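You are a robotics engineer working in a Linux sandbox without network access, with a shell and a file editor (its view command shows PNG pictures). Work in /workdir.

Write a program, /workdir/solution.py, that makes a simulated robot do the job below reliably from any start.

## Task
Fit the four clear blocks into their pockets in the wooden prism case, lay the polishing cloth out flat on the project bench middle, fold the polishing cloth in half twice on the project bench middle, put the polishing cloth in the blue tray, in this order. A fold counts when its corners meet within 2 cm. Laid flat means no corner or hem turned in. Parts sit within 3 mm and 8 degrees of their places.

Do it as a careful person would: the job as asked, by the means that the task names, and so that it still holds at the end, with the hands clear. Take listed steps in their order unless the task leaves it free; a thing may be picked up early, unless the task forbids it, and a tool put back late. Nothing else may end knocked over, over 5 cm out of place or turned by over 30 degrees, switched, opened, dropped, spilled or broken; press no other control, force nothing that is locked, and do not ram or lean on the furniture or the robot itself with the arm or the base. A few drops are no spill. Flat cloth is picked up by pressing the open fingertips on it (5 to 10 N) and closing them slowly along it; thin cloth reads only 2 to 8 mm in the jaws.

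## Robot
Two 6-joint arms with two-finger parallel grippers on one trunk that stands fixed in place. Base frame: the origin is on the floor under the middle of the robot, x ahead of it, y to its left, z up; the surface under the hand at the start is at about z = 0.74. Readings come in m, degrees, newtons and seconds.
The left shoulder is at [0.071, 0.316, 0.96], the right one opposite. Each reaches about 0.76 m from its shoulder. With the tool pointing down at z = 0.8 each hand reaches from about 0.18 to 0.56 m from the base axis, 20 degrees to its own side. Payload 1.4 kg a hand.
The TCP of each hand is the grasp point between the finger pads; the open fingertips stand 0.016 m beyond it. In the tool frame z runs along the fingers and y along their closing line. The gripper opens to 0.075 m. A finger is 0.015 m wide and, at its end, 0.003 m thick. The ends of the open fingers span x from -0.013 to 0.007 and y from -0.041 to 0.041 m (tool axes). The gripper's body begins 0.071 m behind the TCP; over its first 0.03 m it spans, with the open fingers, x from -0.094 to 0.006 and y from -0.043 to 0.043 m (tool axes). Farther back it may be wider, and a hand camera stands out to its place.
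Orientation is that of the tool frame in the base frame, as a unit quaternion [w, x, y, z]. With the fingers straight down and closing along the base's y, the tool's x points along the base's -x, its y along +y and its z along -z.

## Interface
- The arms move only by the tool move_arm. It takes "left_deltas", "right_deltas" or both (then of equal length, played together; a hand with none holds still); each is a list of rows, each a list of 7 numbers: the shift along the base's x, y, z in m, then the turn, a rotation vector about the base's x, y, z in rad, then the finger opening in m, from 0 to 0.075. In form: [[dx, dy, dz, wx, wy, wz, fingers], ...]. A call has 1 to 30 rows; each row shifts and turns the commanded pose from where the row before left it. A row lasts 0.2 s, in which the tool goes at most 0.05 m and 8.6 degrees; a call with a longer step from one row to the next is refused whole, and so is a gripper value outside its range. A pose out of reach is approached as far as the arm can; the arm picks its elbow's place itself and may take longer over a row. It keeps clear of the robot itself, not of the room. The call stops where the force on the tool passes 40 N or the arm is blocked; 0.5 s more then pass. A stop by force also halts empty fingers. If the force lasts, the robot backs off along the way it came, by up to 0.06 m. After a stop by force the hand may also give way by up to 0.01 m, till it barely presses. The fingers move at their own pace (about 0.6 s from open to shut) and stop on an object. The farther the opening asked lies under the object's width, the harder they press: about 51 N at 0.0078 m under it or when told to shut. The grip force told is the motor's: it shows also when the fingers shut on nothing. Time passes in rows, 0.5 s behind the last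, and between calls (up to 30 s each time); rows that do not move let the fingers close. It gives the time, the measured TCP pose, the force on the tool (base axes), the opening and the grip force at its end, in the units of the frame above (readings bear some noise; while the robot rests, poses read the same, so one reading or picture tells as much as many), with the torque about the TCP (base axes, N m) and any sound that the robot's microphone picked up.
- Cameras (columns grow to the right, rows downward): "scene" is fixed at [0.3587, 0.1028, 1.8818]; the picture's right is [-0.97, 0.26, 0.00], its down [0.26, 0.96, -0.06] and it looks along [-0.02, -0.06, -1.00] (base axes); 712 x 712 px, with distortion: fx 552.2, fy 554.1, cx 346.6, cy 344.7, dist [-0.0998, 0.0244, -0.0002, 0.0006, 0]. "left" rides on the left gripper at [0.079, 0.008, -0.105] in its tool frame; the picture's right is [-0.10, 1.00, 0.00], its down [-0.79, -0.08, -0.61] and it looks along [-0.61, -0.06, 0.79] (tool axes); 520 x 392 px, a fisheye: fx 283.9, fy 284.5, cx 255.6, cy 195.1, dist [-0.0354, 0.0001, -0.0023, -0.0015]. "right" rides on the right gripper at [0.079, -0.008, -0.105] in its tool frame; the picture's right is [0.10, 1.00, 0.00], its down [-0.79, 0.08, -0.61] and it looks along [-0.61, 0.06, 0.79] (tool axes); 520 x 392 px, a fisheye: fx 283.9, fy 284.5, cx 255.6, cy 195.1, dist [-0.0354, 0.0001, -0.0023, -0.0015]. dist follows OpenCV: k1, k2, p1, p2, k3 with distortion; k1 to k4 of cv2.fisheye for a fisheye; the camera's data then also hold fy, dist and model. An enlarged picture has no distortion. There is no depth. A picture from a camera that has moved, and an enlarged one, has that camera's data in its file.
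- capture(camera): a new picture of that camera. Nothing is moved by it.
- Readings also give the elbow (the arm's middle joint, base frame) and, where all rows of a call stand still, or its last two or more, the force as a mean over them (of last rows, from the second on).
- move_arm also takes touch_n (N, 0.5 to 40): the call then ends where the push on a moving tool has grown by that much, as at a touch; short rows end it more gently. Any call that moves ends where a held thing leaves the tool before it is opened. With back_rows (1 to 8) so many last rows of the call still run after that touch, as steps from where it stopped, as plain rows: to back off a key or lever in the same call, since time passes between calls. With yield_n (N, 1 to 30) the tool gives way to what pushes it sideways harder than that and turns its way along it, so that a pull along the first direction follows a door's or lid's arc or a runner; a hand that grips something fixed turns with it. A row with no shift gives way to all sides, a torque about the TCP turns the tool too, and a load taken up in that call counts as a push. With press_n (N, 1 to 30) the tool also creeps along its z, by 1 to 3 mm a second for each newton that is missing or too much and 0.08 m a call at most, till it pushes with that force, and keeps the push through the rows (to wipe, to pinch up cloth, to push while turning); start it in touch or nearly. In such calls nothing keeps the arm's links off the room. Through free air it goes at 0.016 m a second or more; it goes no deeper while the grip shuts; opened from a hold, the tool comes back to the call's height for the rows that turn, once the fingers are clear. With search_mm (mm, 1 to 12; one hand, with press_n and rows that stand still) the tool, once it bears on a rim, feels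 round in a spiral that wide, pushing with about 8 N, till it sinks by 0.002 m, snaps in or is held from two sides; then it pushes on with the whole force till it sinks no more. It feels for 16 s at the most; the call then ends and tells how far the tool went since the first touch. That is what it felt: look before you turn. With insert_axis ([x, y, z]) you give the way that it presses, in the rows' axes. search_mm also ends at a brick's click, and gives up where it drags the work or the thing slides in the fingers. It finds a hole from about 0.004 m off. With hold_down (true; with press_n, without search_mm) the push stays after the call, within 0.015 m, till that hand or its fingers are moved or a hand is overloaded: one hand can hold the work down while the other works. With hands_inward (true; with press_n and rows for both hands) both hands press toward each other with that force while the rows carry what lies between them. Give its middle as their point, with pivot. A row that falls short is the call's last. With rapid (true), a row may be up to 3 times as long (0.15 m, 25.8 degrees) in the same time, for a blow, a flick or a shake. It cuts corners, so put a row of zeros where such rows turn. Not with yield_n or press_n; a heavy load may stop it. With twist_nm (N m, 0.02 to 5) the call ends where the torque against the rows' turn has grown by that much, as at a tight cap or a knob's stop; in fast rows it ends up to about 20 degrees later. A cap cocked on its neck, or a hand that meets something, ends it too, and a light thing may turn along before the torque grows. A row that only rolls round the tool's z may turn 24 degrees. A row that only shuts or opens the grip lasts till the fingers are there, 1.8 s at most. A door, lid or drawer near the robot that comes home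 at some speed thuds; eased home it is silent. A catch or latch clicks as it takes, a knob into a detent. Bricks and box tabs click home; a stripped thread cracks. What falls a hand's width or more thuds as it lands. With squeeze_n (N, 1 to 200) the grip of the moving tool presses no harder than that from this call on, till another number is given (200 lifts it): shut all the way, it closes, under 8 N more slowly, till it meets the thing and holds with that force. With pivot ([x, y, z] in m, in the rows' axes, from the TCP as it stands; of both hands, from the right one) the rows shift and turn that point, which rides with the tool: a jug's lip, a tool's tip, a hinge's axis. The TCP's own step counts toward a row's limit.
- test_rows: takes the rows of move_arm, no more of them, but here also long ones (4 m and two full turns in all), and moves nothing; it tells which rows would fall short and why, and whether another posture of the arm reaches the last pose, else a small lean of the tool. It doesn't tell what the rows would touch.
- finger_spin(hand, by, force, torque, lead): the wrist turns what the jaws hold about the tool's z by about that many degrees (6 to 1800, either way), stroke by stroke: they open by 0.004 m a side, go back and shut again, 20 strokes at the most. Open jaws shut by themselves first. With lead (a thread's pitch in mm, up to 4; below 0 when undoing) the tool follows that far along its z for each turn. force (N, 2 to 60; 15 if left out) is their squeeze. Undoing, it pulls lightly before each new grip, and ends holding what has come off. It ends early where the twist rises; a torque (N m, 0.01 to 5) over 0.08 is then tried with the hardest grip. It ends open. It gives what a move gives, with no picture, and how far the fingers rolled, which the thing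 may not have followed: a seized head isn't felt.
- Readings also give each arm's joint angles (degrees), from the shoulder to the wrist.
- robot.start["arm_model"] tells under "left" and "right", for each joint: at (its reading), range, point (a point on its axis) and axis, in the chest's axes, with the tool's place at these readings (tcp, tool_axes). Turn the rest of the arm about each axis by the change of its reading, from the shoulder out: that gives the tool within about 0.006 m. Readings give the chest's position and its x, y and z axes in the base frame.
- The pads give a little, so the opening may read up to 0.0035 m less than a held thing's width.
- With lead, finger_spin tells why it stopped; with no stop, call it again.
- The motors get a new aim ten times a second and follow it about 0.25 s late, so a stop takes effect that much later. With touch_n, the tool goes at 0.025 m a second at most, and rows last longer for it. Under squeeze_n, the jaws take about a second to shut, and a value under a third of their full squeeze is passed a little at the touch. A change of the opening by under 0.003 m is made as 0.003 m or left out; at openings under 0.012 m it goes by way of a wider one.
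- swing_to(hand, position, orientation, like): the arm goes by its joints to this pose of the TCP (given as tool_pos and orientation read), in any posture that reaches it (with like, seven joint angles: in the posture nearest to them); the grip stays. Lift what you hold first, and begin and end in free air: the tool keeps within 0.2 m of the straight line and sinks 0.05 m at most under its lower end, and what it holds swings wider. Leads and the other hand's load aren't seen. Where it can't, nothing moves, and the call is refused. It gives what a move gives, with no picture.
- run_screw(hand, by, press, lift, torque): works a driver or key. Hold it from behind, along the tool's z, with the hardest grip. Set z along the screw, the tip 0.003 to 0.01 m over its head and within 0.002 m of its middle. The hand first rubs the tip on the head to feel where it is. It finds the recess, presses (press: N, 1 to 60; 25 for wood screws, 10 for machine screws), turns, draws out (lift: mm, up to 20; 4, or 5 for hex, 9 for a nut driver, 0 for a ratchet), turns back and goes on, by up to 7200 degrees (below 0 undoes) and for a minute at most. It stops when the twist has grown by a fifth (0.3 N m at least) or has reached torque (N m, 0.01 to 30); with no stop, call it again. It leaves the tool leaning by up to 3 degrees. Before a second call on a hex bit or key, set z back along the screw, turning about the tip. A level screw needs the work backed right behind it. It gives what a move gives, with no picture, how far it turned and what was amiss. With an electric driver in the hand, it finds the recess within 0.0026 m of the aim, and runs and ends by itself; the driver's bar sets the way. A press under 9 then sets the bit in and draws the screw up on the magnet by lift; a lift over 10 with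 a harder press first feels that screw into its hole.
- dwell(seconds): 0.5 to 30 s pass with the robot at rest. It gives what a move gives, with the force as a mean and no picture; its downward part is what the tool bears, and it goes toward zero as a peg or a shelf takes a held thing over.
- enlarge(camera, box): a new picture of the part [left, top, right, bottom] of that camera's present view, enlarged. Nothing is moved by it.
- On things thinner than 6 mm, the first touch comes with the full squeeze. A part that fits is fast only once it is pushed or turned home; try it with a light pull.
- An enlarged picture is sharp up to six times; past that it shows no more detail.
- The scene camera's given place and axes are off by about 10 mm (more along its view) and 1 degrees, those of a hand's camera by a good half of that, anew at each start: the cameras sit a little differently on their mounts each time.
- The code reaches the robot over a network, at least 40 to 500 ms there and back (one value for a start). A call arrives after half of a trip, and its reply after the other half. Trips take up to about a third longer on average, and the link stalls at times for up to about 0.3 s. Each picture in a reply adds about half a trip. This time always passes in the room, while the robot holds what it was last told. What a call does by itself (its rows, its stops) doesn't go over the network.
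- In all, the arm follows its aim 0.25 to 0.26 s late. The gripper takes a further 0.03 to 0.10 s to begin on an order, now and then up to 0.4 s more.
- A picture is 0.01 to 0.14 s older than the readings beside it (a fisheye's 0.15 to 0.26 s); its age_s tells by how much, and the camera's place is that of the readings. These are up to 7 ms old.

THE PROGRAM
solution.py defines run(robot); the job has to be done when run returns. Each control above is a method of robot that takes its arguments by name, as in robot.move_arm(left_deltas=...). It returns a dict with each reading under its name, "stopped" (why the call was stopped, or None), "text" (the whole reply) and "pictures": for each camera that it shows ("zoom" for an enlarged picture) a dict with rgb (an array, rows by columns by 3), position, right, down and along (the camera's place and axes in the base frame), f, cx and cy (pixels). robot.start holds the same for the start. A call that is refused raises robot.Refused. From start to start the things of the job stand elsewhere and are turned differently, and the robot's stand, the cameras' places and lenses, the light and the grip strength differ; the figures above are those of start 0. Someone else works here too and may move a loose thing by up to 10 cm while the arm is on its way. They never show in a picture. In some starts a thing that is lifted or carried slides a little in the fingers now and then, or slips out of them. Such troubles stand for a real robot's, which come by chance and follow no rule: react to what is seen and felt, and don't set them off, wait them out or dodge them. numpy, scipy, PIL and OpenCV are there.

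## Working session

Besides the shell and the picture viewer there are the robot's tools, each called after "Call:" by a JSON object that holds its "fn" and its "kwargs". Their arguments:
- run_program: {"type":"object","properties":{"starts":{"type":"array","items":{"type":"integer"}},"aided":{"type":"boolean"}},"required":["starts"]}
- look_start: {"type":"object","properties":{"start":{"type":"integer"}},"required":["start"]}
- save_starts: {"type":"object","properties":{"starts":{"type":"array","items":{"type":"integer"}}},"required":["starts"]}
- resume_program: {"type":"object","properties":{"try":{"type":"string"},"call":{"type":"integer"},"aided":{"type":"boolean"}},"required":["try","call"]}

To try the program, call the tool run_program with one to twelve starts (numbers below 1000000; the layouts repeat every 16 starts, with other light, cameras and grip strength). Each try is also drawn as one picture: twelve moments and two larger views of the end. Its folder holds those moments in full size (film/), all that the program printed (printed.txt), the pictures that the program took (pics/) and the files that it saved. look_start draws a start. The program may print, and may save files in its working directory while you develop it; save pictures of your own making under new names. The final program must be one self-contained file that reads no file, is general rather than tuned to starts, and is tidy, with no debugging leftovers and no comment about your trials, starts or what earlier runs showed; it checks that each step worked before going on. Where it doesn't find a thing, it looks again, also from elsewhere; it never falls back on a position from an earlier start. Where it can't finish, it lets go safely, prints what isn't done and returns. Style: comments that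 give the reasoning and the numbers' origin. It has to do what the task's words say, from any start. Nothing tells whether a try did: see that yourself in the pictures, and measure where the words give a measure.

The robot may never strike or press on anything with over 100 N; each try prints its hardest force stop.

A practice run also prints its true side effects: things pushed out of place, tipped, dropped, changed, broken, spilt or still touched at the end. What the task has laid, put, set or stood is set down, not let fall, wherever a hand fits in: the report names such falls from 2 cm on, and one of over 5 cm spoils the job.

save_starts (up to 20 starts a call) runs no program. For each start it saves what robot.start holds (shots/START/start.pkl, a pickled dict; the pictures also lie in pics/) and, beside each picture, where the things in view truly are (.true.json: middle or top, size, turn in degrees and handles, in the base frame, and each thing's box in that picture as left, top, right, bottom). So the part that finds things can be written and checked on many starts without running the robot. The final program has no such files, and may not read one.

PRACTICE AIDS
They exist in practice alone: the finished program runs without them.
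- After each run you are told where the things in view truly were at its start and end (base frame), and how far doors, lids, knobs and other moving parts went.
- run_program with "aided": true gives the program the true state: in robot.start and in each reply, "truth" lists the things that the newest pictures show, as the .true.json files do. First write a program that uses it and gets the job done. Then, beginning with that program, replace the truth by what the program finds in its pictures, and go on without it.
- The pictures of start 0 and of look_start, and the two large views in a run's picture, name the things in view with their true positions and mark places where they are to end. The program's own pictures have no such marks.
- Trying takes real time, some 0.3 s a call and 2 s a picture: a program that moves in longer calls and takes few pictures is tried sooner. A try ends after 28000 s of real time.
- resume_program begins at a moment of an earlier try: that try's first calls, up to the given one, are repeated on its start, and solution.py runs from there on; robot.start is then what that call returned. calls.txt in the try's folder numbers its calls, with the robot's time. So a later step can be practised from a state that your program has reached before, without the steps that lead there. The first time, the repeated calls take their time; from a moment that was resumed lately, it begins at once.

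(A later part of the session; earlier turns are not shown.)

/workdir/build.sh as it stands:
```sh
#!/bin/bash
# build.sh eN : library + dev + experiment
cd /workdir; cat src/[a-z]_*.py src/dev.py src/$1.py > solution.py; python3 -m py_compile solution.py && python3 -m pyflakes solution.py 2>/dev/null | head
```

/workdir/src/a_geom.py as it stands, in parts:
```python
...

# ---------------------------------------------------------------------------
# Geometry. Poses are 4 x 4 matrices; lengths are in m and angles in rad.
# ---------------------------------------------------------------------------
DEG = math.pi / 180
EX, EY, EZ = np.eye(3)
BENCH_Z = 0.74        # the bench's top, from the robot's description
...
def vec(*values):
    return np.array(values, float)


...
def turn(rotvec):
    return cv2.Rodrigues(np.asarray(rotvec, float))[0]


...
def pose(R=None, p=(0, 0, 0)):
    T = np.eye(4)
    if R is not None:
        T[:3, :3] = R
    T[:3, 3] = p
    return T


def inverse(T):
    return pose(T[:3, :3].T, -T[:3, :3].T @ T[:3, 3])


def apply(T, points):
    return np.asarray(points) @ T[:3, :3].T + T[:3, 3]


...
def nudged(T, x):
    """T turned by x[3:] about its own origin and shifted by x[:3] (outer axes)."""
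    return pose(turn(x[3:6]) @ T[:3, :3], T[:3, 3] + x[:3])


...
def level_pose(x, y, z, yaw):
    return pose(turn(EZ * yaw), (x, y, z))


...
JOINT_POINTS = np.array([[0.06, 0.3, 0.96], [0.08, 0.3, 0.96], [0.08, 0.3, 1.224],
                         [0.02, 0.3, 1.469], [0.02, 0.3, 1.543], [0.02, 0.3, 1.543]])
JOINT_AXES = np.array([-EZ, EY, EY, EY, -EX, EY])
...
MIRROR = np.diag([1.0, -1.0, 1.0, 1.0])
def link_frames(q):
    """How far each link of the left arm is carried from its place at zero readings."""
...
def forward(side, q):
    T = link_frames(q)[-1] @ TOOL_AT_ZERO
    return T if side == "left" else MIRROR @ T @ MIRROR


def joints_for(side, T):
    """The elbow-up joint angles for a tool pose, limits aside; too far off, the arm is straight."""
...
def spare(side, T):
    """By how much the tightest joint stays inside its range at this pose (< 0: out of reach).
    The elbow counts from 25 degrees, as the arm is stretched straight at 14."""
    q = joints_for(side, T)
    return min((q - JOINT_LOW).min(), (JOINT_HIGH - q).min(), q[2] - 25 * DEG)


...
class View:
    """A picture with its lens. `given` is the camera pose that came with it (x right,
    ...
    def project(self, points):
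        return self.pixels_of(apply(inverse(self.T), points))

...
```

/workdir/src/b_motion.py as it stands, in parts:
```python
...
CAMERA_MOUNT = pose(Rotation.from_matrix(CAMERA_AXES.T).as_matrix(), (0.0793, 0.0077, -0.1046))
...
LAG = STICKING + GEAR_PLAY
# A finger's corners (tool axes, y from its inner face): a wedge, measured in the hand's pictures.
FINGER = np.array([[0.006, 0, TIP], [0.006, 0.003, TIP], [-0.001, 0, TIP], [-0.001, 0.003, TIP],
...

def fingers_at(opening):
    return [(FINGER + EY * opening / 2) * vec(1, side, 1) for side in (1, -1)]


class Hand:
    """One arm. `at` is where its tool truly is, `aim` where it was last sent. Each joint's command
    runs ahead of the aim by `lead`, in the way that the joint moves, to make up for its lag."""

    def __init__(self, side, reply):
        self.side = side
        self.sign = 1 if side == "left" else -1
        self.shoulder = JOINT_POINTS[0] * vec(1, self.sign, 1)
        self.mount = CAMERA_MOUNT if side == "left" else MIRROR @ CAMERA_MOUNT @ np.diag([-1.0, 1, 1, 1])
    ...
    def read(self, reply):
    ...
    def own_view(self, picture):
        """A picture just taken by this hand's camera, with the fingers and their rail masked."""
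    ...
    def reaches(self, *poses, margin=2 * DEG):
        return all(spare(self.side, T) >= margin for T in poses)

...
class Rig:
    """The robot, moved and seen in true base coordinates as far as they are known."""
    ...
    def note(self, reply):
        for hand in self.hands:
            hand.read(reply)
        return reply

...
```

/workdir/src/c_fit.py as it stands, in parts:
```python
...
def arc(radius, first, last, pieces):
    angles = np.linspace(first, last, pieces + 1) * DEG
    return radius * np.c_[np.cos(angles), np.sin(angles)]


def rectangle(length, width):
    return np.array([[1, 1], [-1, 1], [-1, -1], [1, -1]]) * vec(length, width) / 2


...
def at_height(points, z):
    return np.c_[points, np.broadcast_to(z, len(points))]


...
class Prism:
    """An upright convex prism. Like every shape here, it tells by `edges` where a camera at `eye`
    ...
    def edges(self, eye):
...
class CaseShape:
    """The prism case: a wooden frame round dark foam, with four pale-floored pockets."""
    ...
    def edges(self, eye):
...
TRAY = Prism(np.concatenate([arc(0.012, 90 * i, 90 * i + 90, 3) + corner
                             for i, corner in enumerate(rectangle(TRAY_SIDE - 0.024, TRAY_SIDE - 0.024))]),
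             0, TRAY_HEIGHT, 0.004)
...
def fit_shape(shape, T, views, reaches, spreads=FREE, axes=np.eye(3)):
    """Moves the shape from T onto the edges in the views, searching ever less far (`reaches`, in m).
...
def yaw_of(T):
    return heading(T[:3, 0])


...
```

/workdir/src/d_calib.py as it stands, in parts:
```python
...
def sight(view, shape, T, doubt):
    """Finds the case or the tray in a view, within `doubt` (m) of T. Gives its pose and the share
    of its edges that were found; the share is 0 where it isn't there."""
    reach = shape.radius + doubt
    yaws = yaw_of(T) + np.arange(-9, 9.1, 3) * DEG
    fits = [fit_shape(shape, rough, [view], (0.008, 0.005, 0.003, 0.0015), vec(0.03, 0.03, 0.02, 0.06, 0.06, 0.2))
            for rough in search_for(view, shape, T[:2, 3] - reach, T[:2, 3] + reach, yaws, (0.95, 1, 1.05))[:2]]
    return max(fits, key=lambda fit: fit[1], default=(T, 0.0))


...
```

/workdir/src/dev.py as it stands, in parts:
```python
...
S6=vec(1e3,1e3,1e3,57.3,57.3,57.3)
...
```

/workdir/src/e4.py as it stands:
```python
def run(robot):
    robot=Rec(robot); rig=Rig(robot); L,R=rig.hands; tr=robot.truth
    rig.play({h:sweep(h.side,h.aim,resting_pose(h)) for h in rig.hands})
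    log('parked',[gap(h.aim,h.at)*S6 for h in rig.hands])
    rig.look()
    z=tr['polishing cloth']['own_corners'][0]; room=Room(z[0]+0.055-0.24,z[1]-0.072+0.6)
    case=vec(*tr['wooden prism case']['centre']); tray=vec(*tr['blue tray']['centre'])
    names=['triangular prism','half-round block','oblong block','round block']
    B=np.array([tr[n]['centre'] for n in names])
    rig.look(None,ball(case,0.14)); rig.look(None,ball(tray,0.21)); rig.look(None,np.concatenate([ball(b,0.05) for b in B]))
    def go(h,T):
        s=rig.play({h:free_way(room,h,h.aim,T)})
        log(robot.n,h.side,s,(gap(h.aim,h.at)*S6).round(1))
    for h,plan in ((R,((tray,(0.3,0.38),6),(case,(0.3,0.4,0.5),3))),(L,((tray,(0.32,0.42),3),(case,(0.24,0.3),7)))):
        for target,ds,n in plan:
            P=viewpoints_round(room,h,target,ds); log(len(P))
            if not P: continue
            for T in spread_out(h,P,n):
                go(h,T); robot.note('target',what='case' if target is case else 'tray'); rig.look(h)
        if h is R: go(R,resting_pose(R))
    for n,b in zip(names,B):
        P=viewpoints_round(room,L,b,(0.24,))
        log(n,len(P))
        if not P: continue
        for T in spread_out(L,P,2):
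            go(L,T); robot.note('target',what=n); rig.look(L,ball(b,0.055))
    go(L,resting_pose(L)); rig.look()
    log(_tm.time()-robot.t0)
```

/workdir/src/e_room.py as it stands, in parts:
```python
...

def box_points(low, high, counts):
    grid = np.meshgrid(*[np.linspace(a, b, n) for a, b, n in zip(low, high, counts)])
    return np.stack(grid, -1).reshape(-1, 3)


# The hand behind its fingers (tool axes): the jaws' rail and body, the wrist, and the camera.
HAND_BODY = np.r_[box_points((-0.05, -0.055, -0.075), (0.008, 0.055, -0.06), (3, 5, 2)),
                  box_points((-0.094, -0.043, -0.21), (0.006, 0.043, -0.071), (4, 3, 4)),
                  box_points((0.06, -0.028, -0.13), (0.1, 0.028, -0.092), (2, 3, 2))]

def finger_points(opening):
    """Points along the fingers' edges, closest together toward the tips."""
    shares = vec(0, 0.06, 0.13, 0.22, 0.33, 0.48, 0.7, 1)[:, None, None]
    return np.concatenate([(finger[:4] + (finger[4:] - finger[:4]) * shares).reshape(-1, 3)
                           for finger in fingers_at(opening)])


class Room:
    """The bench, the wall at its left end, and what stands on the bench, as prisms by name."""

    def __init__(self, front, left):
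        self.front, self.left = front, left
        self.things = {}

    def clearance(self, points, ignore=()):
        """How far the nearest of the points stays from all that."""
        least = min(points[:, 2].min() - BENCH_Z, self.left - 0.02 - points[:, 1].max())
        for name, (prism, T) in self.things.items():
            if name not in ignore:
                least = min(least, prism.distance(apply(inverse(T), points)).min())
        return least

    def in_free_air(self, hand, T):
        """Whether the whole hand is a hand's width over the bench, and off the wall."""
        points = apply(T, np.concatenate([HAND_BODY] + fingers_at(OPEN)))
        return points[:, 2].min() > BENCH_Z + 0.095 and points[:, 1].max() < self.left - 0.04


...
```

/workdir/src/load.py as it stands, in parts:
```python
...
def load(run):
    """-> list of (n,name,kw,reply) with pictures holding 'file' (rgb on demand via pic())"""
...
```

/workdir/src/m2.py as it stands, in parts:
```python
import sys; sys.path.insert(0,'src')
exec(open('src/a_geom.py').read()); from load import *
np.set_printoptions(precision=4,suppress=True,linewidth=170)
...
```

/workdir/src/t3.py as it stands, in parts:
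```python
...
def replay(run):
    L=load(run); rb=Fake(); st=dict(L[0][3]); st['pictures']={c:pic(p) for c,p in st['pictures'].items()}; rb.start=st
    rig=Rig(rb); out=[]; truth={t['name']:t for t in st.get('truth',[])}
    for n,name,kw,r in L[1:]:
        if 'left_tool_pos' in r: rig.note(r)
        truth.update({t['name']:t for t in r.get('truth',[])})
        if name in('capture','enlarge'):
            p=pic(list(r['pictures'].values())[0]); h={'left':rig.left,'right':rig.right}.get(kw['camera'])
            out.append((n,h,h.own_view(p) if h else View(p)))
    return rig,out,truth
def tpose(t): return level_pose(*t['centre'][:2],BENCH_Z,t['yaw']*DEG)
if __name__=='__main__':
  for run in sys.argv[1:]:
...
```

```bash
cd /workdir; cat > src/t4.py <<'EOF'
import sys,json,time; sys.path.insert(0,'src'); from load import *
for f in 'a_geom b_motion c_fit d_calib e_room dev'.split(): exec(open(f'src/{f}.py').read())
import collections
D=[]; why=collections.Counter()
for s in (0,9):
    for way,t in pickle.load(open(f'runs/007_start{s}/probe.pkl','rb')):
        m=re.search(r'row (\d+): ([^;]*); short by ([\d.]+) m and ([\d.]+)',t)
        k=int(m[1])-1 if m else len(way)
        if m: why[m[2]]+=1
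        for T in way[:k]: D.append((T,0,0))
        if m and k==len(way)-1: D.append((way[k],1,float(m[3])+float(m[4])*0.003))
print(why,len(D),sum(d[1] for d in D))
def segd(P,a,b):
    t=np.clip((P-a)@(b-a)/((b-a)@(b-a)),0,1); return np.linalg.norm(P-a-t[:,None]*(b-a),axis=1)
def feats(T):
    q=joints_for('left',T); F=link_frames(q); P=apply(T,np.r_[HAND_BODY,finger_points(0.04)])
    sh,el,wr=apply(F[0],JOINT_POINTS[1]),apply(F[1],JOINT_POINTS[2]),apply(F[2],JOINT_POINTS[3])
    plate=np.maximum(np.maximum(P[:,0]-0.13,np.abs(P[:,1])-0.43),np.maximum(P[:,2]-0.9,0.86-P[:,2])).min()
    cam=apply(T,HAND_BODY[-12:]); 
    return [segd(P,sh,el).min(),segd(P,vec(.06,.3,.88),vec(.06,.3,0.97)).min(),plate,segd(cam,apply(F[2],JOINT_POINTS[2]-0.06*EX),wr).min(),segd(P,vec(0,0,0),vec(0,0,0.88)).min(),segd(P,vec(0,0,0.88),vec(0,0,2)).min(),*q/DEG]
X=np.array([feats(d[0]) for d in D]); y=np.array([d[1] for d in D]); sh=np.array([d[2] for d in D])
print('ok min',np.percentile(X[y==0],[0,0.5,2],axis=0).round(3)[:,:6])
lim=np.percentile(X[y==0],0,axis=0)[:6]
m=(X[:,:6]-lim).min(1)
for mg in (0,0.01,0.02,0.03,0.04): print(mg,'bad missed',((m>mg)&(y==1)).sum(),'ok lost',((m<=mg)&(y==0)).sum())
for i in np.nonzero((m>0.01)&(y==1))[0][:25]: print(X[i,:6].round(3),X[i,6:].round(),D[i][0][:3,3].round(2),round(sh[i],3))
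EOF
python3 src/t4.py
```

```text
Counter({"the arm would meet the robot's body": 309}) 3297 202
ok min [[ 0.035  0.043 -0.02   0.095  0.055  0.008]
 [ 0.067  0.084 -0.004  0.105  0.13   0.064]
 [ 0.091  0.109  0.012  0.12   0.175  0.135]]
0 bad missed 167 ok lost 5
0.01 bad missed 102 ok lost 33
0.02 bad missed 58 ok lost 68
0.03 bad missed 37 ok lost 185
0.04 bad missed 17 ok lost 441
[0.156 0.152 0.004 0.148 0.453 0.453] [-51.  20. 136.  39.  95. -64.] [0.13 0.48 0.79] 0.072
[ 0.189  0.22  -0.007  0.161  0.094  0.095] [ 68.  38. 146. -59. 125.  36.] [ 0.28 -0.03  0.76] 0.125
[ 0.229  0.284 -0.005  0.169  0.115  0.116] [ 60.  30. 113.  35. 115.  68.] [0.26 0.02 0.79] 0.032
[ 0.101  0.09  -0.001  0.153  0.156  0.158] [ 54.  17. 149.  23.  87. -38.] [0.16 0.2  0.76] 0.15
[0.067 0.082 0.008 0.13  0.217 0.216] [  4.   9. 170.  -2.  68. 100.] [0.19 0.19 0.76] 0.106
[0.191 0.207 0.037 0.174 0.174 0.183] [ 51.  19. 135.  18. 137.  60.] [0.3  0.15 0.8 ] 0.046
[ 0.151  0.163 -0.008  0.16   0.142  0.142] [ 56.  29. 159. -62. 125.  32.] [0.31 0.07 0.78] 0.066
[0.053 0.073 0.012 0.146 0.209 0.207] [ 13.  -4. 173.  -3.  83. 106.] [0.22 0.2  0.77] 0.064
[0.161 0.181 0.028 0.165 0.178 0.183] [ 41.  13. 147.  -6. 113.  54.] [0.31 0.13 0.78] 0.018
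[0.1   0.083 0.013 0.159 0.228 0.228] [ 28.  -1. 155.  15.  69. -34.] [0.21 0.18 0.79] 0.032
[0.097 0.106 0.007 0.143 0.391 0.391] [-73.  24. 140.  32.  74.  29.] [0.17 0.43 0.77] 0.136
[ 0.116  0.132 -0.004  0.175  0.427  0.427] [-85.  15. 163. -18.  45. -64.] [0.17 0.51 0.76] 0.064
[0.156 0.143 0.002 0.158 0.441 0.442] [-61.  20. 138.  44.  82. -87.] [0.12 0.46 0.78] 0.1
[ 0.092  0.107 -0.006  0.15   0.402  0.393] [-74. -23. 154.  36.  88.  63.] [0.15 0.46 0.85] 0.128
[0.159 0.163 0.005 0.162 0.146 0.144] [ 54.  11. 137.  30.  72. -51.] [0.19 0.1  0.8 ] 0.074
[0.08  0.094 0.02  0.159 0.218 0.212] [ 34.  -8. 165.  -6. 138.  31.] [0.29 0.28 0.83] 0.049
[ 0.057  0.076 -0.003  0.18   0.258  0.259] [ -13.    4.  166.   24.   36. -109.] [0.18 0.22 0.79] 0.11
[ 0.167  0.211 -0.008  0.148  0.1    0.096] [ 57.  41. 105.  60.  85.  38.] [0.16 0.07 0.79] 0.05
[ 0.057  0.069 -0.002  0.155  0.145  0.137] [ 45. -45. 161.  35.  94.  58.] [0.17 0.16 0.87] 0.017
[0.118 0.14  0.04  0.179 0.345 0.345] [ -9.  23. 151.  19. 147. 113.] [0.22 0.44 0.77] 0.024
[0.078 0.097 0.023 0.15  0.347 0.347] [-41.  -5. 165.  -4.  89.  64.] [0.25 0.41 0.78] 0.02
[0.074 0.089 0.011 0.138 0.214 0.212] [ 11.  -5. 165.  17.  75. 106.] [0.2  0.19 0.79] 0.075
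[0.094 0.11  0.001 0.157 0.411 0.412] [-61.   3. 166. -29. 113.  26.] [0.15 0.55 0.79] 0.147
[0.089 0.106 0.004 0.167 0.401 0.405] [-65.   0. 163.  -1.  53. -48.] [0.21 0.44 0.78] 0.082
[0.16  0.184 0.019 0.165 0.154 0.157] [ 43.  19. 139.  29. 108. 103.] [0.24 0.15 0.76] 0.028
```

```bash
cd /workdir; cat >> src/t4.py <<'EOF'
print('----')
PP=[];W=[]
for T,_,_ in D:
    q=joints_for('left',T); F=link_frames(q); PP.append(apply(T,np.r_[HAND_BODY,finger_points(0.04)[::3]]))
    el,wr,j5=apply(F[1],JOINT_POINTS[2]),apply(F[2],JOINT_POINTS[3]),apply(F[3],JOINT_POINTS[4]); W.append([wr,j5,(wr+el)/2])
PP=np.array(PP);W=np.array(W)
def box(P,fx,ly,top,bot):
    d=np.stack([P[...,0]-fx,np.abs(P[...,1])-ly,np.maximum(P[...,2]-top,bot-P[...,2])],-1)
    return np.linalg.norm(np.maximum(d,0),axis=-1)+np.minimum(d.max(-1),0)
def score(p):
    m=np.minimum.reduce([box(PP,*p[:4]).min(1),box(W,*p[:4]).min(1)-p[4],X[:,0]-p[5],X[:,1]-p[6],X[:,4]-p[7]])
    return m
from scipy.optimize import minimize
best=None
for tr_ in range(3):
    f=lambda p:(lambda m:(1/(1+np.exp(np.clip(-m/0.003,-40,40)))*y*3+1/(1+np.exp(np.clip(m/0.003,-40,40)))*(1-y)).sum())(score(p))
    r=minimize(f,vec(0.14,0.45,0.91,0.84,0.04,0.06,0.08,0.1)+np.random.normal(0,0.008,8),method='Nelder-Mead',options=dict(maxfev=500))
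    m=score(r.x); print(r.x.round(3),r.fun,((m>0)&(y==1)).sum(),((m<=0)&(y==0)).sum())
for i in np.nonzero((m>0.0)&(y==1))[0][:12]: print(m[i].round(3),X[i,:6].round(3),X[i,6:].round(),D[i][0][:3,3].round(2),round(sh[i],3))
EOF
python3 src/t4.py | sed -n '/----/,$p'
```

```text
----
[0.173 0.44  0.839 0.355 0.063 0.056 0.076 0.111] 90.66759708501542 8 55
[0.174 0.445 0.839 0.787 0.05  0.05  0.071 0.111] 86.31021163684488 7 50
[0.173 0.445 0.838 0.785 0.027 0.053 0.073 0.111] 86.49554646862063 7 48
0.083 [0.195 0.22  0.153 0.097 0.194 0.027] [101. -13. 113.  71. 140. -87.] [0.17 0.04 1.09] 0.024
0.009 [0.23  0.27  0.048 0.167 0.182 0.183] [ 55.  30. 124.   8.  64. -57.] [ 0.24 -0.02  0.76] 0.017
0.003 [0.097 0.114 0.039 0.139 0.318 0.303] [   1.   -2.  160.   18.  104. -107.] [0.25 0.38 0.8 ] 0.018
0.014 [0.154 0.151 0.02  0.159 0.211 0.212] [  39.   21.  132.   54.   80. -111.] [0.21 0.19 0.79] 0.009
0.012 [0.161 0.169 0.032 0.152 0.443 0.444] [-47.  12. 141.  32.  90.  93.] [0.24 0.43 0.79] 0.033
0.018 [0.218 0.277 0.024 0.159 0.155 0.156] [ 61.  26. 121.  21.  81. -99.] [ 0.25 -0.02  0.79] 0.068
0.019 [0.157 0.185 0.018 0.16  0.163 0.162] [ 51.   6. 141.  23.  79. -66.] [0.23 0.11 0.81] 0.03
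```

```bash
cd /workdir; python3 - <<'EOF'
a=open('src/a_geom.py').read(); b=open('src/b_motion.py').read(); e=open('src/e_room.py').read()
fing=b[b.index("# A finger's corners"):b.index('class Hand:')]
b=b.replace(fing,'\n\n')
body=e[e.index('def box_points'):e.index('class Room:')]
e=e.replace(body,'')
bp=body[:body.index('# The hand behind')]; rest=body[body.index('# The hand behind'):]
hb=rest[:rest.index('def finger_points')]; fp=rest[rest.index('def finger_points'):]
fin=fing[:fing.index('def fingers_at')].rstrip()+'\n'; fa=fing[fing.index('def fingers_at'):]
new=bp+fin+hb+fa+fp+'''def distance_to_line(points, a, b):
    """From each point to the straight piece a-b."""
    share = np.clip((points - a) @ (b - a) / ((b - a) @ (b - a) + 1e-12), 0, 1)
    return np.linalg.norm(points - a - share[..., None] * (b - a), axis=-1)


def clear_of_itself(side, T):
    """Whether the hand stays off the upper arm, the shoulder, the camera mast and the plate that
    carries the shoulders, by the margins at which test_rows begins to object."""
    T = T if side == "left" else MIRROR @ T @ MIRROR
    frames = link_frames(joints_for("left", T))
    points = apply(T, np.r_[HAND_BODY, finger_points(0.04)[::3]])
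    x, y, z = points.T
    upper_arm = apply(frames[0], JOINT_POINTS[1]), apply(frames[1], JOINT_POINTS[2])
    return (distance_to_line(points, *upper_arm).min() > 0.058
            and distance_to_line(points, JOINT_POINTS[0] - 0.08 * EZ, JOINT_POINTS[0]).min() > 0.078
            and np.hypot(x, y).min() > 0.09
            and not np.any((x < 0.18) & (np.abs(y) < 0.45) & (z > 0.78) & (z < 0.846)))


'''
marker='# ---------------------------------------------------------------------------\n# Pictures'
a=a.replace(marker,new+marker)
b=b.replace("return all(spare(self.side, T) >= margin for T in poses)","return all(spare(self.side, T) >= margin and clear_of_itself(self.side, T) for T in poses)")
e=e.replace("""                    if hand.reaches(T, margin=5 * DEG) and room.in_free_air(hand, T) \\
                            and apply(T, HAND_BODY)[:, 0].min() > 0.16:""","""                    if room.in_free_air(T) and hand.reaches(T, margin=5 * DEG):""").replace('def in_free_air(self, hand, T)','def in_free_air(self, T)')
open('src/a_geom.py','w').write(a); open('src/b_motion.py','w').write(b); open('src/e_room.py','w').write(e)
EOF
cat > src/rp.py <<'EOF'
import sys,json,time,glob; sys.path.insert(0,'/workdir/src'); from load import *
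for f in sorted(glob.glob('/workdir/src/[a-z]_*.py'))+['/workdir/src/dev.py']: exec(compile(open(f).read(),f,'exec'))
class Fake: pass
def replay(run,setup=None):
    L=load(run); rb=Fake(); st=dict(L[0][3]); st['pictures']={c:pic(p) for c,p in st['pictures'].items()}; rb.start=st
    rig=Rig(rb); out=[]; truth={t['name']:t for t in st.get('truth',[])}; what=None
    if setup: setup(rig)
    for n,name,kw,r in L[1:]:
        if name=='note:target': what=kw['what']
        if 'left_tool_pos' in r: rig.note(r)
        truth.update({t['name']:t for t in r.get('truth',[])})
        if name in('capture','enlarge'):
            p=pic(list(r['pictures'].values())[0]); h={'left':rig.left,'right':rig.right}.get(kw['camera'])
            v=h.own_view(p) if h else View(p)
            if not h: v.T=rig.scene.T
            v.what=what; what=None; v.n=n; v.hand=h; v.truth=dict(truth); v.file=p['file']; out.append(v)
    return rig,out,truth
def tpose(t): return level_pose(*t['centre'][:2],BENCH_Z,t['yaw']*DEG)
EOF
cat > src/t5.py <<'EOF'
from rp import *
CASE=CaseShape(); ALL={}
for s in (0,1,3,5,7,9,10,12):
    rig,V,tr=replay(f'runs/006_start{s}'); true={CASE:tpose(tr['wooden prism case']),TRAY:tpose(tr['blue tray'])}; S=[]; qs=[]
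    V[1].what='case'; V[2].what='tray'
    for v in V:
        if v.what not in('case','tray'): continue
        shape=CASE if v.what=='case' else TRAY
        T,q=sight(v,shape,true[shape],0.06); qs.append(f"{v.hand.side[0] if v.hand else 's'}{v.what[0]}{q:.2f}")
        if q>0.5: S.append((v.hand and v.hand.side,getattr(v,'links',None),v.what,inverse(v.T)@T))
    print(s,*qs); ALL[s]=(S,{'case':true[CASE],'tray':true[TRAY]},rig.scene.given)
pickle.dump(ALL,open('v/sight.pkl','wb'))
EOF
python3 src/t5.py
```

```text
0 sc0.97 st0.87 rt0.22 rt0.80 rt0.00 rt0.00 rt0.94 rt0.97 lt0.86 lt0.85 lt0.66 lc0.40 lc0.42 lc0.40 lc0.85 lc0.47 lc0.98 lc0.97
1 sc0.82 st0.76 rt0.96 rt0.98 rt0.99 rt0.94 rt0.99 rt0.97 lt0.92 lt1.00 lt0.99 lc0.67 lc0.91 lc0.92 lc0.25 lc0.98 lc0.77 lc0.97
3 sc0.81 st0.87 rt0.87 rt0.98 rt0.95 rt0.92 rt0.91 rt0.98 lt0.97 lt0.99 lt0.96 lc0.92 lc0.78 lc0.96 lc0.99 lc0.99 lc0.81 lc0.98
5 sc0.96 st0.86 rt0.91 rt0.92 rt0.88 rt0.82 rt0.96 rt0.78 lt0.86 lt0.84 lt0.94 lc0.80 lc0.96 lc0.93 lc0.77 lc0.96 lc0.97 lc0.83
7 sc0.87 st0.86 rt0.87 rt0.96 rt0.89 rt0.85 rt0.92 rt0.84 lt0.88 lt0.39 lt0.90 lc0.95 lc0.90 lc0.94 lc0.47 lc0.80 lc0.79 lc0.97
9 sc0.86 st0.80 rt0.99 rt1.00 rt0.98 rt1.00 rt0.71 rt0.96 lt0.97 lt0.95 lt0.00 lc0.79 lc0.70 lc0.72 lc0.68 lc0.68 lc0.70 lc0.70
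10 sc0.77 st0.85 rt0.96 rt0.98 rt0.95 rt0.97 rt0.99 rt0.86 lt0.97 lt0.92 lt0.85 lc0.68 lc0.91 lc0.48 lc0.96 lc0.72 lc0.95 lc0.79
12 sc0.89 st0.83 rt0.90 rt0.91 rt0.88 rt0.85 rt0.87 rt0.85 lt0.89 lt0.89 lt0.87 lc0.92 lc0.68 lc0.76 lc0.95 lc0.85 lc0.95 lc0.80
```

```bash
cd /workdir; cat > src/t6.py <<'EOF'
from rp import *
ALL=pickle.load(open('v/sight.pkl','rb'))
MASS=[(1,vec(0.08,0.3,1.1),1.0),(2,vec(0.03,0.3,1.36),1.0),(3,vec(0.02,0.3,1.52),0.45),(4,vec(0.02,0.27,1.543),0.4),(5,vec(0.03,0.21,1.543),0.7)]
def torque(q):
    F=link_frames(q); t=np.zeros(6)
    for j in range(1,6):
        p=apply(F[j-1],JOINT_POINTS[j]); a=F[j-1][:3,:3]@JOINT_AXES[j]
        for k,c,m in MASS:
            if k>=j: t[j]+=np.cross(apply(F[k],c)-p,-9.81*m*EZ)@a
    return t
MOUNT={'left':CAMERA_MOUNT,'right':MIRROR@CAMERA_MOUNT@np.diag([-1.,1,1,1])}
def solve(s,side,mode):
    S,true,_=ALL[s]; S=[x for x in S if x[0]==side]; tq=[torque(x[1]) for x in S]
    sp=np.r_[vec(0.6,1.5,1.5,1.5,1.5,1.5)*DEG,[0.004]*3,[0.5*DEG]*3,[0.0003,0.0003,0.3*DEG]*2,
             vec(0,1,1,3,3,3)*(0.3*DEG if 'g' in mode else 1e-9),np.r_[[0.005]*3,[0.5*DEG]*3]*(1 if 'b' in mode else 1e-9),[0.01 if 's' in mode else 1e-9]*2]
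    def mis(x):
        x=x*sp; out=[]
        for (_,q,w,seen),t in zip(S,tq):
            k=0 if w=='case' else 1; P=true[w]; d=x[12+3*k:15+3*k]; P=level_pose(P[0,3]+d[0],P[1,3]+d[1],BENCH_Z,yaw_of(P)+d[2])
            cam=nudged(forward(side,q+x[:6]+x[18:24]*t),np.zeros(6))@nudged(MOUNT[side],x[6:12])
            sh=JOINT_POINTS[0]*vec(1,1 if side=='left' else -1,1); B=pose(turn(x[27:30]),sh+x[24:27])@pose(None,-sh); cam=B@cam
            c=at_height(rectangle(*[(0.114,0.18)[k]]*2),0.02); rays=apply(seen,c*vec(1+x[30+k],1+x[30+k],1))
            rays=apply(seen,c); out.append(np.cross(apply(inverse(cam)@P,c*vec(1+x[30+k],1+x[30+k],1)),rays)/np.linalg.norm(rays,axis=1,keepdims=True))
        return np.array(out)
    x=np.zeros(len(sp)); tr=np.ones(len(S))
    for i in range(2):
        x=least_squares(lambda x:np.r_[x,(mis(x)*tr[:,None,None]).ravel()/0.0004],x,max_nfev=6).x; e=np.linalg.norm(mis(x),axis=2).mean(1); tr=1/(1+(e/max(0.001,2*np.median(e)))**2)
    return x*sp,e
for mode in ('','g','gs','bs'):
    print('mode',mode)
    for s in (1,3,5,7,10,12):
        x,e=solve(s,'left',mode); print(s,'e',(np.median(e)*1e3).round(2),(e.max()*1e3).round(1),'off',(x[:6]/DEG).round(1),'m',(x[6:12]*S6).round(1),'g',(x[19:24]/DEG).round(2) if 'g' in mode else '',(x[24:30]*S6).round(1) if 'b' in mode else '',(x[30:]*100).round(2))
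EOF
python3 src/t6.py
```

```text
mode 
1 e 1.22 3.0 off [-0.3 -0.2  0.6  0.4 -0.6 -2.8] m [ 1.5 -0.  -1.3 -0.8 -0.7  0.3] g   [0. 0.]
3 e 1.09 2.3 off [ 0.3 -0.   0.5  0.7  0.8 -3.1] m [-1.1 -2.3  7.7 -0.5 -0.   0.4] g   [0. 0.]
5 e 0.79 1.6 off [ 0.6  0.1 -0.  -0.7  1.7  0.6] m [-0.6 -3.3 -2.1  0.1 -1.1  0. ] g   [0. 0.]
7 e 2.88 5.2 off [-0.6  1.2 -1.4  2.9 -1.8  1.9] m [-1.8  1.3 -0.3  0.7  0.6 -0.3] g   [0. 0.]
10 e 1.3 2.7 off [-0.1 -0.1  0.7 -1.  -0.3  0.6] m [-2.1 -2.6  1.   0.3  0.3  0. ] g   [0. 0.]
12 e 0.79 1.6 off [-1.2 -0.9  1.6 -1.8 -2.9 -0.8] m [-3.5 -3.1  4.2  0.5 -0.1  0.2] g   [0. 0.]
mode g
1 e 1.27 3.1 off [-0.3 -1.3  1.   0.2 -0.6 -2.8] m [ 1.1 -0.1 -1.5 -0.8 -0.6  0.3] g [ 0.1  -0.05  0.53  0.08  0.11]  [0. 0.]
3 e 1.28 2.1 off [ 0.3 -0.3  0.5  0.9  0.8 -3.2] m [-1.  -1.9  8.6 -0.4 -0.   0.4] g [ 0.04 -0.09  0.69  0.03 -0.05]  [0. 0.]
5 e 0.62 1.2 off [ 0.6 -2.  -0.5 -1.3  1.6  0.6] m [-1.3 -3.4 -0.8  0.1 -0.9  0. ] g [ 0.11  0.34 -0.53  0.67  0.09]  [0. 0.]
7 e 2.8 5.4 off [-0.6 -1.   5.5  2.7 -1.7  2.2] m [-1.1  0.6  5.8  0.5  0.5 -0.3] g [ 0.11 -1.22  2.14  1.52 -0.08]  [0. 0.]
10 e 0.98 2.0 off [-0.1 -4.4 -1.5 -1.4 -0.2  0.4] m [-1.2 -1.   8.1  0.8  0.2 -0. ] g [ 0.22  0.67  0.07  1.82 -0.08]  [0. 0.]
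12 e 0.78 1.5 off [-1.2 -1.6  2.9 -1.9 -2.9 -0.7] m [-3.1 -2.7  6.   0.5 -0.2  0.2] g [ 0.01 -0.16  0.03  0.69  0.2 ]  [0. 0.]
mode gs
1 e 1.34 3.2 off [-0.3 -1.3  1.   0.2 -0.6 -2.8] m [ 0.1 -0.2  2.  -0.8 -0.6  0.3] g [ 0.1  -0.06  0.53  0.13  0.12]  [-1.28 -0.76]
3 e 1.25 2.0 off [ 0.3 -0.2  0.5  0.9  0.7 -3.2] m [-2.2 -2.  11.7 -0.4 -0.   0.4] g [ 0.03 -0.07  0.63 -0.06 -0.05]  [-1.25 -1.15]
5 e 0.62 1.2 off [ 0.6 -2.  -0.6 -1.3  1.6  0.6] m [-1.7 -3.4  0.5  0.1 -0.9  0. ] g [ 0.11  0.34 -0.53  0.69  0.09]  [-0.46 -0.46]
7 e 2.26 6.2 off [-0.1 -3.1  6.9  2.  -1.1  2.5] m [-4.7  2.2 16.8  0.8  0.5 -0.4] g [ 0.24 -1.3   2.01  1.77 -0.06]  [-2.6  -5.94]
10 e 0.97 2.1 off [-0.1 -4.3 -1.5 -1.4 -0.2  0.3] m [-1.1 -1.   7.2  0.8  0.2 -0. ] g [ 0.22  0.69  0.05  1.74 -0.09]  [ 0.32 -0.03]
12 e 0.71 1.2 off [-1.2 -1.4  2.6 -2.1 -2.9 -0.7] m [-4.5 -2.5  9.3  0.5 -0.2  0.2] g [-0.   -0.05 -0.28  0.4   0.18]  [-1.59 -1.8 ]
mode bs
1 e 0.53 0.9 off [-0.2  0.7  0.9  0.2 -0.8 -2.8] m [ 0.8  1.5 -4.2 -0.5 -0.6  0.3] g  [ 4.4 -1.2  0.1  0.2 -0.8  0.1] [ 0.   -1.18]
3 e 0.37 1.1 off [ 0.2  0.9  0.6  0.9  0.6 -3.2] m [-0.4 -0.8  3.4 -0.2 -0.2  0.4] g  [ 6.3 -1.8 -0.9 -0.  -0.9 -0.1] [ 0.73 -0.57]
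5 e 0.35 1.0 off [ 0.3  1.2  0.  -1.7  1.7  0.8] m [-1.3 -3.5 -1.4  0.  -1.   0. ] g  [-6.4 -1.6  1.8 -0.  -0.9 -0.2] [ 0.26 -0.72]
7 e 0.34 1.1 off [-0.4  1.8 -0.   3.3 -3.2  1.5] m [ 1.1 -1.  -1.1  0.  -0.1 -0.1] g  [12.4  3.8 -3.3  0.5 -1.7  0.3] [ 0.01 -2.03]
10 e 0.33 2.2 off [-0.   0.7  0.5 -1.5 -0.4  0.6] m [ 0.2 -1.2  2.6  0.6 -0.2 -0. ] g  [-4.5  0.2 -1.5  0.2 -1.   0. ] [ 0.67 -1.13]
12 e 0.57 1.0 off [-0.5  0.1  1.  -1.7 -2.9 -0.5] m [-3.7 -2.8  5.2  0.5 -0.2  0.1] g  [-3.3  2.5 -4.4  0.1 -1.1  0.4] [-0.48 -1.54]
```

```bash
cd /workdir; cat > src/t7.py <<'EOF'
exec(open('src/t6.py').read().split('def solve')[0])
def solve(S,true,side,w,mode=''):
    S=[x for x in S if x[0]==side and x[2]==w]; tq=[torque(x[1]) for x in S]
    sp=np.r_[vec(0.4,1.5,1.5,1.5,1.5,1.5)*DEG,[0.004]*3,[0.5*DEG]*3,[0.05,0.05,0.05 if 'z' in mode else 1e-9,5*DEG],vec(0,1,1,3,3,3)*(0.3*DEG if 'g' in mode else 1e-9)]
    def mis(x):
        x=x*sp; out=[]
        for (_,q,w,seen),t in zip(S,tq):
            k=0 if w=='case' else 1; P=true[w]; d=x[12:16]; P=level_pose(P[0,3]+d[0],P[1,3]+d[1],BENCH_Z+d[2],yaw_of(P)+d[3])
            cam=forward(side,q+x[:6]+x[16:22]*t)@nudged(MOUNT[side],x[6:12])
            c=at_height(rectangle(*[(0.114,0.18)[k]]*2),0.02)
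            rays=apply(seen,c); out.append(np.cross(apply(inverse(cam)@P,c),rays)/np.linalg.norm(rays,axis=1,keepdims=True))
        return np.array(out)
    x=np.zeros(len(sp)); tr=np.ones(len(S))
    for i in range(2):
        r=least_squares(lambda x:np.r_[x,(mis(x)*tr[:,None,None]).ravel()/0.0004],x,max_nfev=6); x=r.x; e=np.linalg.norm(mis(x),axis=2).mean(1); tr=1/(1+(e/max(0.001,2*np.median(e)))**2)
    return x*sp,e,np.sqrt(np.diag(np.linalg.inv(r.jac.T@r.jac)))*sp
for s in (1,3,5,7,10,12):
    for side,w in (('left','case'),('right','tray')):
        x,e,sd=solve(ALL[s][0],ALL[s][1],side,w,'z'); print(s,side,'e',(np.median(e)*1e3).round(2),'off',(x[:6]/DEG).round(1),'m',(x[6:12]*S6).round(1),'target',(x[12:16]*vec(1e3,1e3,1e3,57.3)).round(1),'sd',(sd[12:15]*1e3).round(1))
EOF
python3 src/t7.py; grep -h "chest" runs/006_start7/pics/../printed.txt | head -2; python3 - <<'EOF'
import sys; sys.path.insert(0,'/workdir/src'); from load import *
for s in (1,7,12):
    r=load(f'/workdir/runs/006_start{s}')[0][3]; print(r['chest position'],r['chest axes'],[ (j['point']) for j in r['arm_model']['left']['joints']][:2] if 'joints' in r['arm_model']['left'] else r['arm_model']['left'].keys())
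EOF
```

```text
1 left e 0.32 off [-0.   0.2  0.9  0.  -0.9 -2.3] m [ 1.   1.3 -2.4 -0.5 -0.6  0.2] target [-3.6 -0.1 -4.5 -0.2] sd [1.9 2.8 1.6]
1 right e 1.11 off [-0.  -0.5  1.8 -0.2 -0.9  1.6] m [ 2.4  0.2 -3.2  0.4 -0.8  0.2] target [-10.3   4.4  -0.2   1. ] sd [1.4 1.8 1.2]
3 left e 0.44 off [ 0.   0.2  0.8  0.9  0.5 -2.7] m [-0.6 -0.7  6.4 -0.2 -0.3  0.3] target [-9.   4.3 -2.7  0.8] sd [1.3 2.9 1.2]
3 right e 0.78 off [ 0.  -0.2  2.2 -0.4  1.8  0.2] m [ 0.9 -5.2 -6.6  0.1 -0.5  0.2] target [-10.7  -2.8  -3.6  -1. ] sd [1.3 1.8 1.2]
5 left e 0.27 off [ 0.   0.3  0.3 -1.9  1.6  0.9] m [-1.3 -3.8  1.1 -0.1 -0.9  0. ] target [ 5.7  6.  -5.1  0.2] sd [1.  3.6 2.3]
5 right e 1.23 off [-0.   1.2  0.1 -1.3 -0.4  0.4] m [ 5.9 -2.   2.9 -0.4 -0.7  0.1] target [ 0.5  4.  -6.8  1. ] sd [1.1 2.6 1.1]
7 left e 0.31 off [-0.   0.9  0.2  2.6 -3.   1.4] m [ 2.3 -0.3  3.8  0.2 -0.3 -0.1] target [-9.5 -8.3 -9.5 -1.3] sd [1.8 3.6 3.8]
7 right e 1.07 off [ 0.   0.4  1.  -1.5  0.8  0.3] m [ 4.1 -7.7 -7.7  0.  -0.4  0.3] target [-0.6 -0.1 -4.7 -0. ] sd [1.  2.5 0.9]
10 left e 0.65 off [-0.  -0.3  0.2 -1.1 -0.3  0.2] m [-0.1 -0.6  5.9  0.9 -0.1 -0. ] target [ 4.5 -0.2  0.1 -0.8] sd [1.3 3.6 3.8]
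10 right e 0.9 off [-0.   0.1  1.  -3.2 -0.3  1.3] m [ 4.9  2.9 -5.1  0.3 -0.7  0. ] target [ 6.2  3.2 -4.7  0.2] sd [0.9 2.5 0.8]
12 left e 0.48 off [-0.  -1.   1.3 -1.7 -3.  -0.2] m [-3.  -3.   5.8  0.4 -0.3  0.1] target [ 5.1 -9.1  1.4 -0.4] sd [1.4 3.2 1.7]
12 right e 0.44 off [ 0.   0.4  0.7 -2.4  1.8 -1. ] m [-0.5 -1.2 -4.4  0.5 -0.5 -0.1] target [ 9.  -2.8 -3.8 -0.5] sd [2.2 2.3 2.3]
[-0.0001, 0.0003, 0.9599] [[1.0, -0.0004, 0.0], [0.0004, 1.0, 0.0], [0.0, 0.0, 1.0]] dict_keys(['at', 'range', 'point', 'axis', 'slides', 'tcp', 'tool_axes'])
[0.0, -0.0001, 0.9599] [[1.0, -0.0004, 0.0], [0.0004, 1.0, 0.0], [0.0, 0.0, 1.0]] dict_keys(['at', 'range', 'point', 'axis', 'slides', 'tcp', 'tool_axes'])
[0.0, -0.0001, 0.96] [[1.0, -0.0004, 0.0], [0.0004, 1.0, 0.0], [0.0, 0.0, 1.0]] dict_keys(['at', 'range', 'point', 'axis', 'slides', 'tcp', 'tool_axes'])
```

```bash
cd /workdir; cat > src/t8.py <<'EOF'
from rp import *
CASE=CaseShape(); ims=[]
def draw(v,shape,T,k=2,reach=3):
    im=cv2.resize(v.rgb,None,fx=k,fy=k,interpolation=cv2.INTER_CUBIC)
    p,_,_=shape.edges(apply(inverse(T),v.T[:3,3]))
    for u in v.project(apply(T,p)): cv2.circle(im,tuple(np.round((u+.5)*k-.5).astype(int)),1,(255,0,0),-1)
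    if v.blind is not None:
        cs,_=cv2.findContours(cv2.resize(v.blind,None,fx=k,fy=k),cv2.RETR_LIST,cv2.CHAIN_APPROX_NONE); cv2.drawContours(im,cs,-1,(0,255,0),1)
    return im
if __name__=='__main__':
  for s,picks in ((7,(('tray',7),('case',3))),(1,(('case',3),)),(10,(('case',2),))):
    rig,V,tr=replay(f'runs/006_start{s}'); true={'case':tpose(tr['wooden prism case']),'tray':tpose(tr['blue tray'])}
    for w,i in picks:
        v=[v for v in V if v.what==w][i]; shape=CASE if w=='case' else TRAY; T,q=sight(v,shape,true[w],0.06); ims.append(cv2.resize(draw(v,shape,T),(800,603),interpolation=cv2.INTER_AREA))
  Image.fromarray(np.vstack([np.hstack(ims[:2]),np.hstack(ims[2:])])).save('v/a.png')
EOF
python3 src/t8.py
```

```text
(no output)
```

View /workdir/v/a.png

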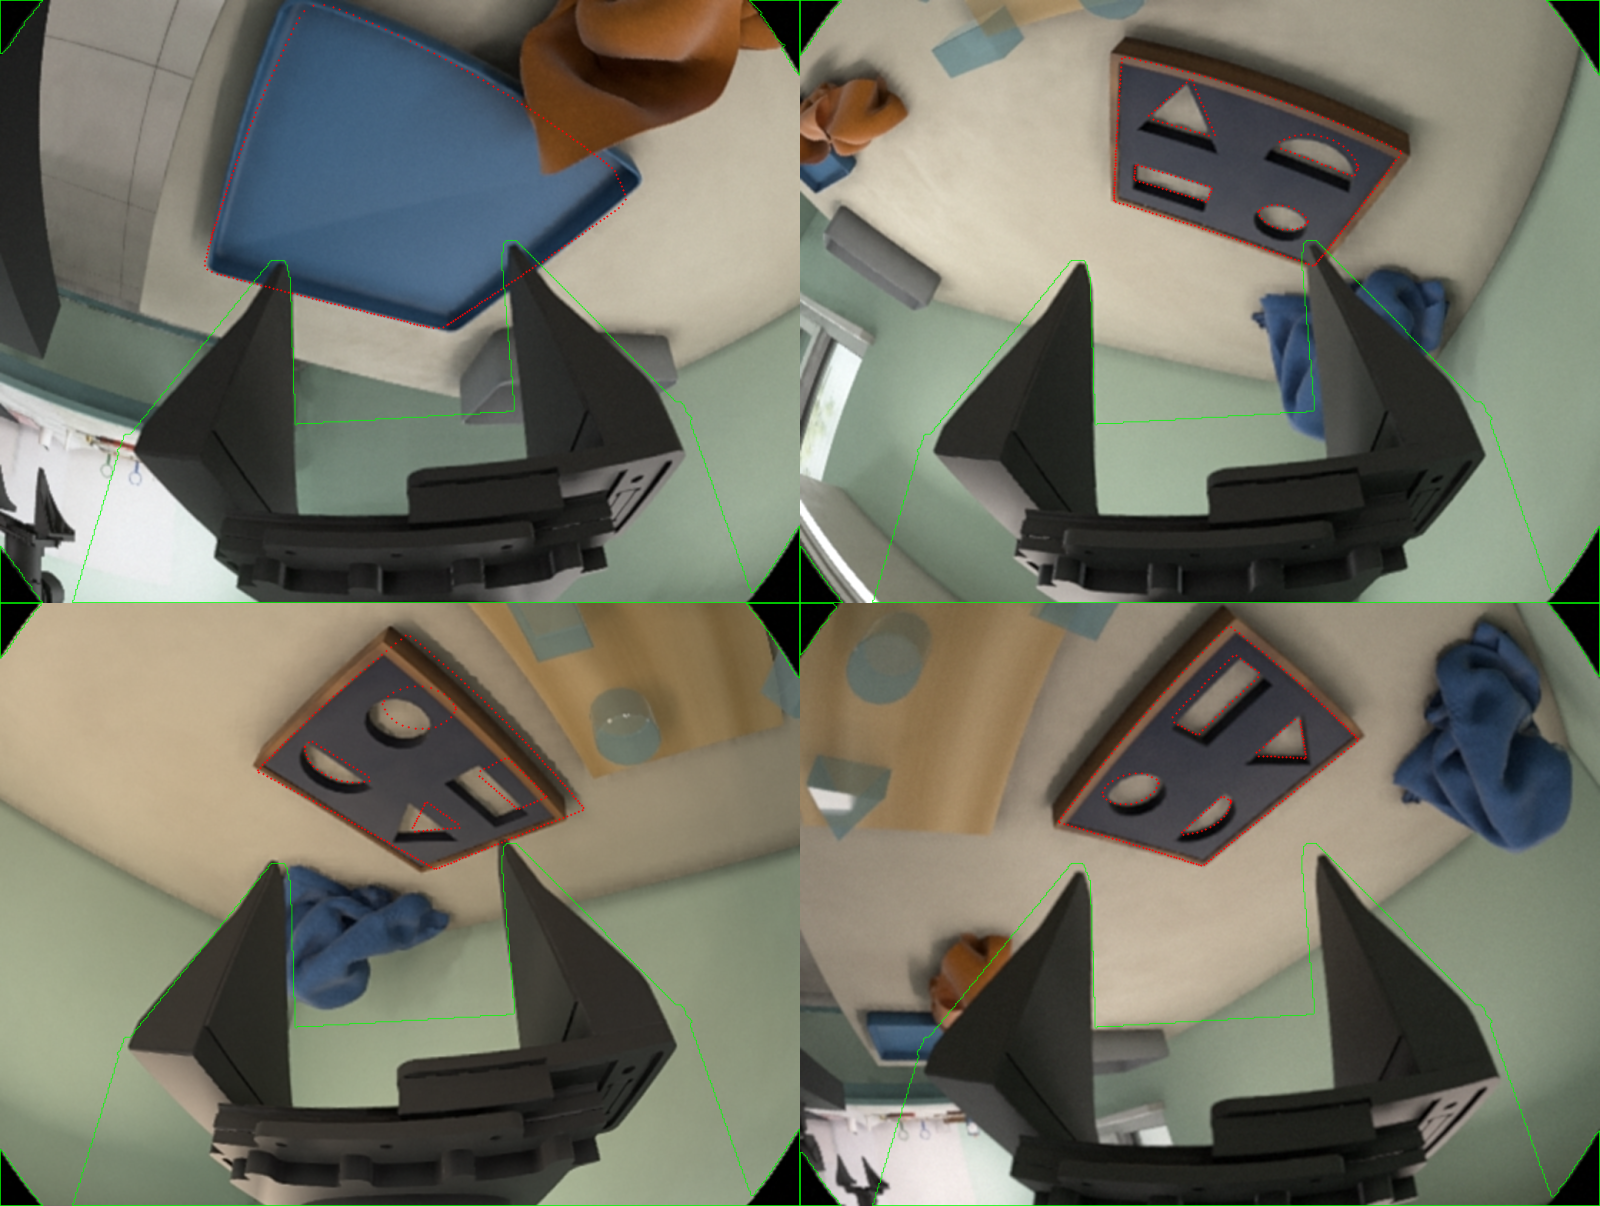

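```bash
cd /workdir; sed -i 's/(0.008, 0.005, 0.003, 0.0015), vec(0.03/(0.016, 0.012, 0.008, 0.005, 0.003, 0.0015), vec(0.03/' src/d_calib.py; cat > src/t9.py <<'EOF'
exec(open('src/t7.py').read().split('for s in (1,3')[0])
DATA={}
for s in (1,3,5,7,10,12):
    rig,V,tr=replay(f'runs/006_start{s}'); true={'case':tpose(tr['wooden prism case']),'tray':tpose(tr['blue tray'])}
    V=[v for v in V if v.what=='tray' and v.hand.side=='right']
    DATA[s]=(true,[(v,sight(v,TRAY,true['tray'],0.06)[0]) for v in V])
for side,rad,bot,top in ((0.26,0.012,0,0.025),(0.26,0.012,0.003,0.025),(0.26,0.012,0.006,0.025),(0.26,0.012,0.009,0.025),(0.26,0.008,0.003,0.025),(0.26,0.016,0.003,0.025),(0.26,0.012,0.003,0.023),(0.26,0.012,0.0,0.023)):
    P=Prism(np.concatenate([arc(rad,90*i,90*i+90,3)+c for i,c in enumerate(rectangle(side-2*rad,side-2*rad))]),bot,top,0.004); es=[];qs=[];zs=[]
    for s,(true,VV) in DATA.items():
        S=[]
        for v,T in VV:
            T,q=fit_shape(P,T,[v],(0.003,0.002,0.0015),vec(0.03,0.03,0.02,0.06,0.06,0.2)); qs.append(q); S.append(('right',v.links,'tray',inverse(v.T)@T))
        x,e,sd=solve(S,true,'right','tray','z'); es.append(np.median(e)); zs.append(x[14])
    print(side,rad,bot,top,np.round(np.array(es)*1e3,2),np.mean(qs).round(3),(np.array(zs)*1e3).round(1))
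EOF
python3 src/t9.py
```

```text
0.26 0.012 0 0.025 [1.12 0.81 1.16 1.09 0.97 0.47] 0.916 [-0.2 -3.4 -6.1 -4.7 -4.7 -4.1]
0.26 0.012 0.003 0.025 [1.09 0.89 1.37 1.29 0.92 0.48] 0.921 [-0.5 -3.  -6.  -5.2 -5.3 -5.8]
0.26 0.012 0.006 0.025 [1.13 1.09 1.46 1.4  0.92 0.58] 0.922 [-0.6 -2.7 -5.8 -5.9 -5.9 -7.4]
0.26 0.012 0.009 0.025 [1.31 1.16 1.4  1.33 1.02 0.79] 0.923 [-0.7 -2.5 -5.2 -6.4 -6.5 -9.1]
0.26 0.008 0.003 0.025 [1.12 0.88 1.42 1.31 0.98 0.48] 0.924 [-0.5 -3.2 -6.  -5.3 -5.5 -5.5]
0.26 0.016 0.003 0.025 [1.09 0.9  1.29 1.25 0.85 0.52] 0.897 [-0.4 -3.  -6.  -5.2 -5.2 -5.9]
0.26 0.012 0.003 0.023 [1.11 1.03 1.43 1.41 0.87 0.55] 0.922 [ 1.4 -0.8 -3.8 -3.7 -3.7 -4.9]
0.26 0.012 0.0 0.023 [1.09 0.85 1.32 1.21 0.94 0.47] 0.918 [ 1.6 -1.1 -4.2 -3.1 -3.1 -3.2]
```

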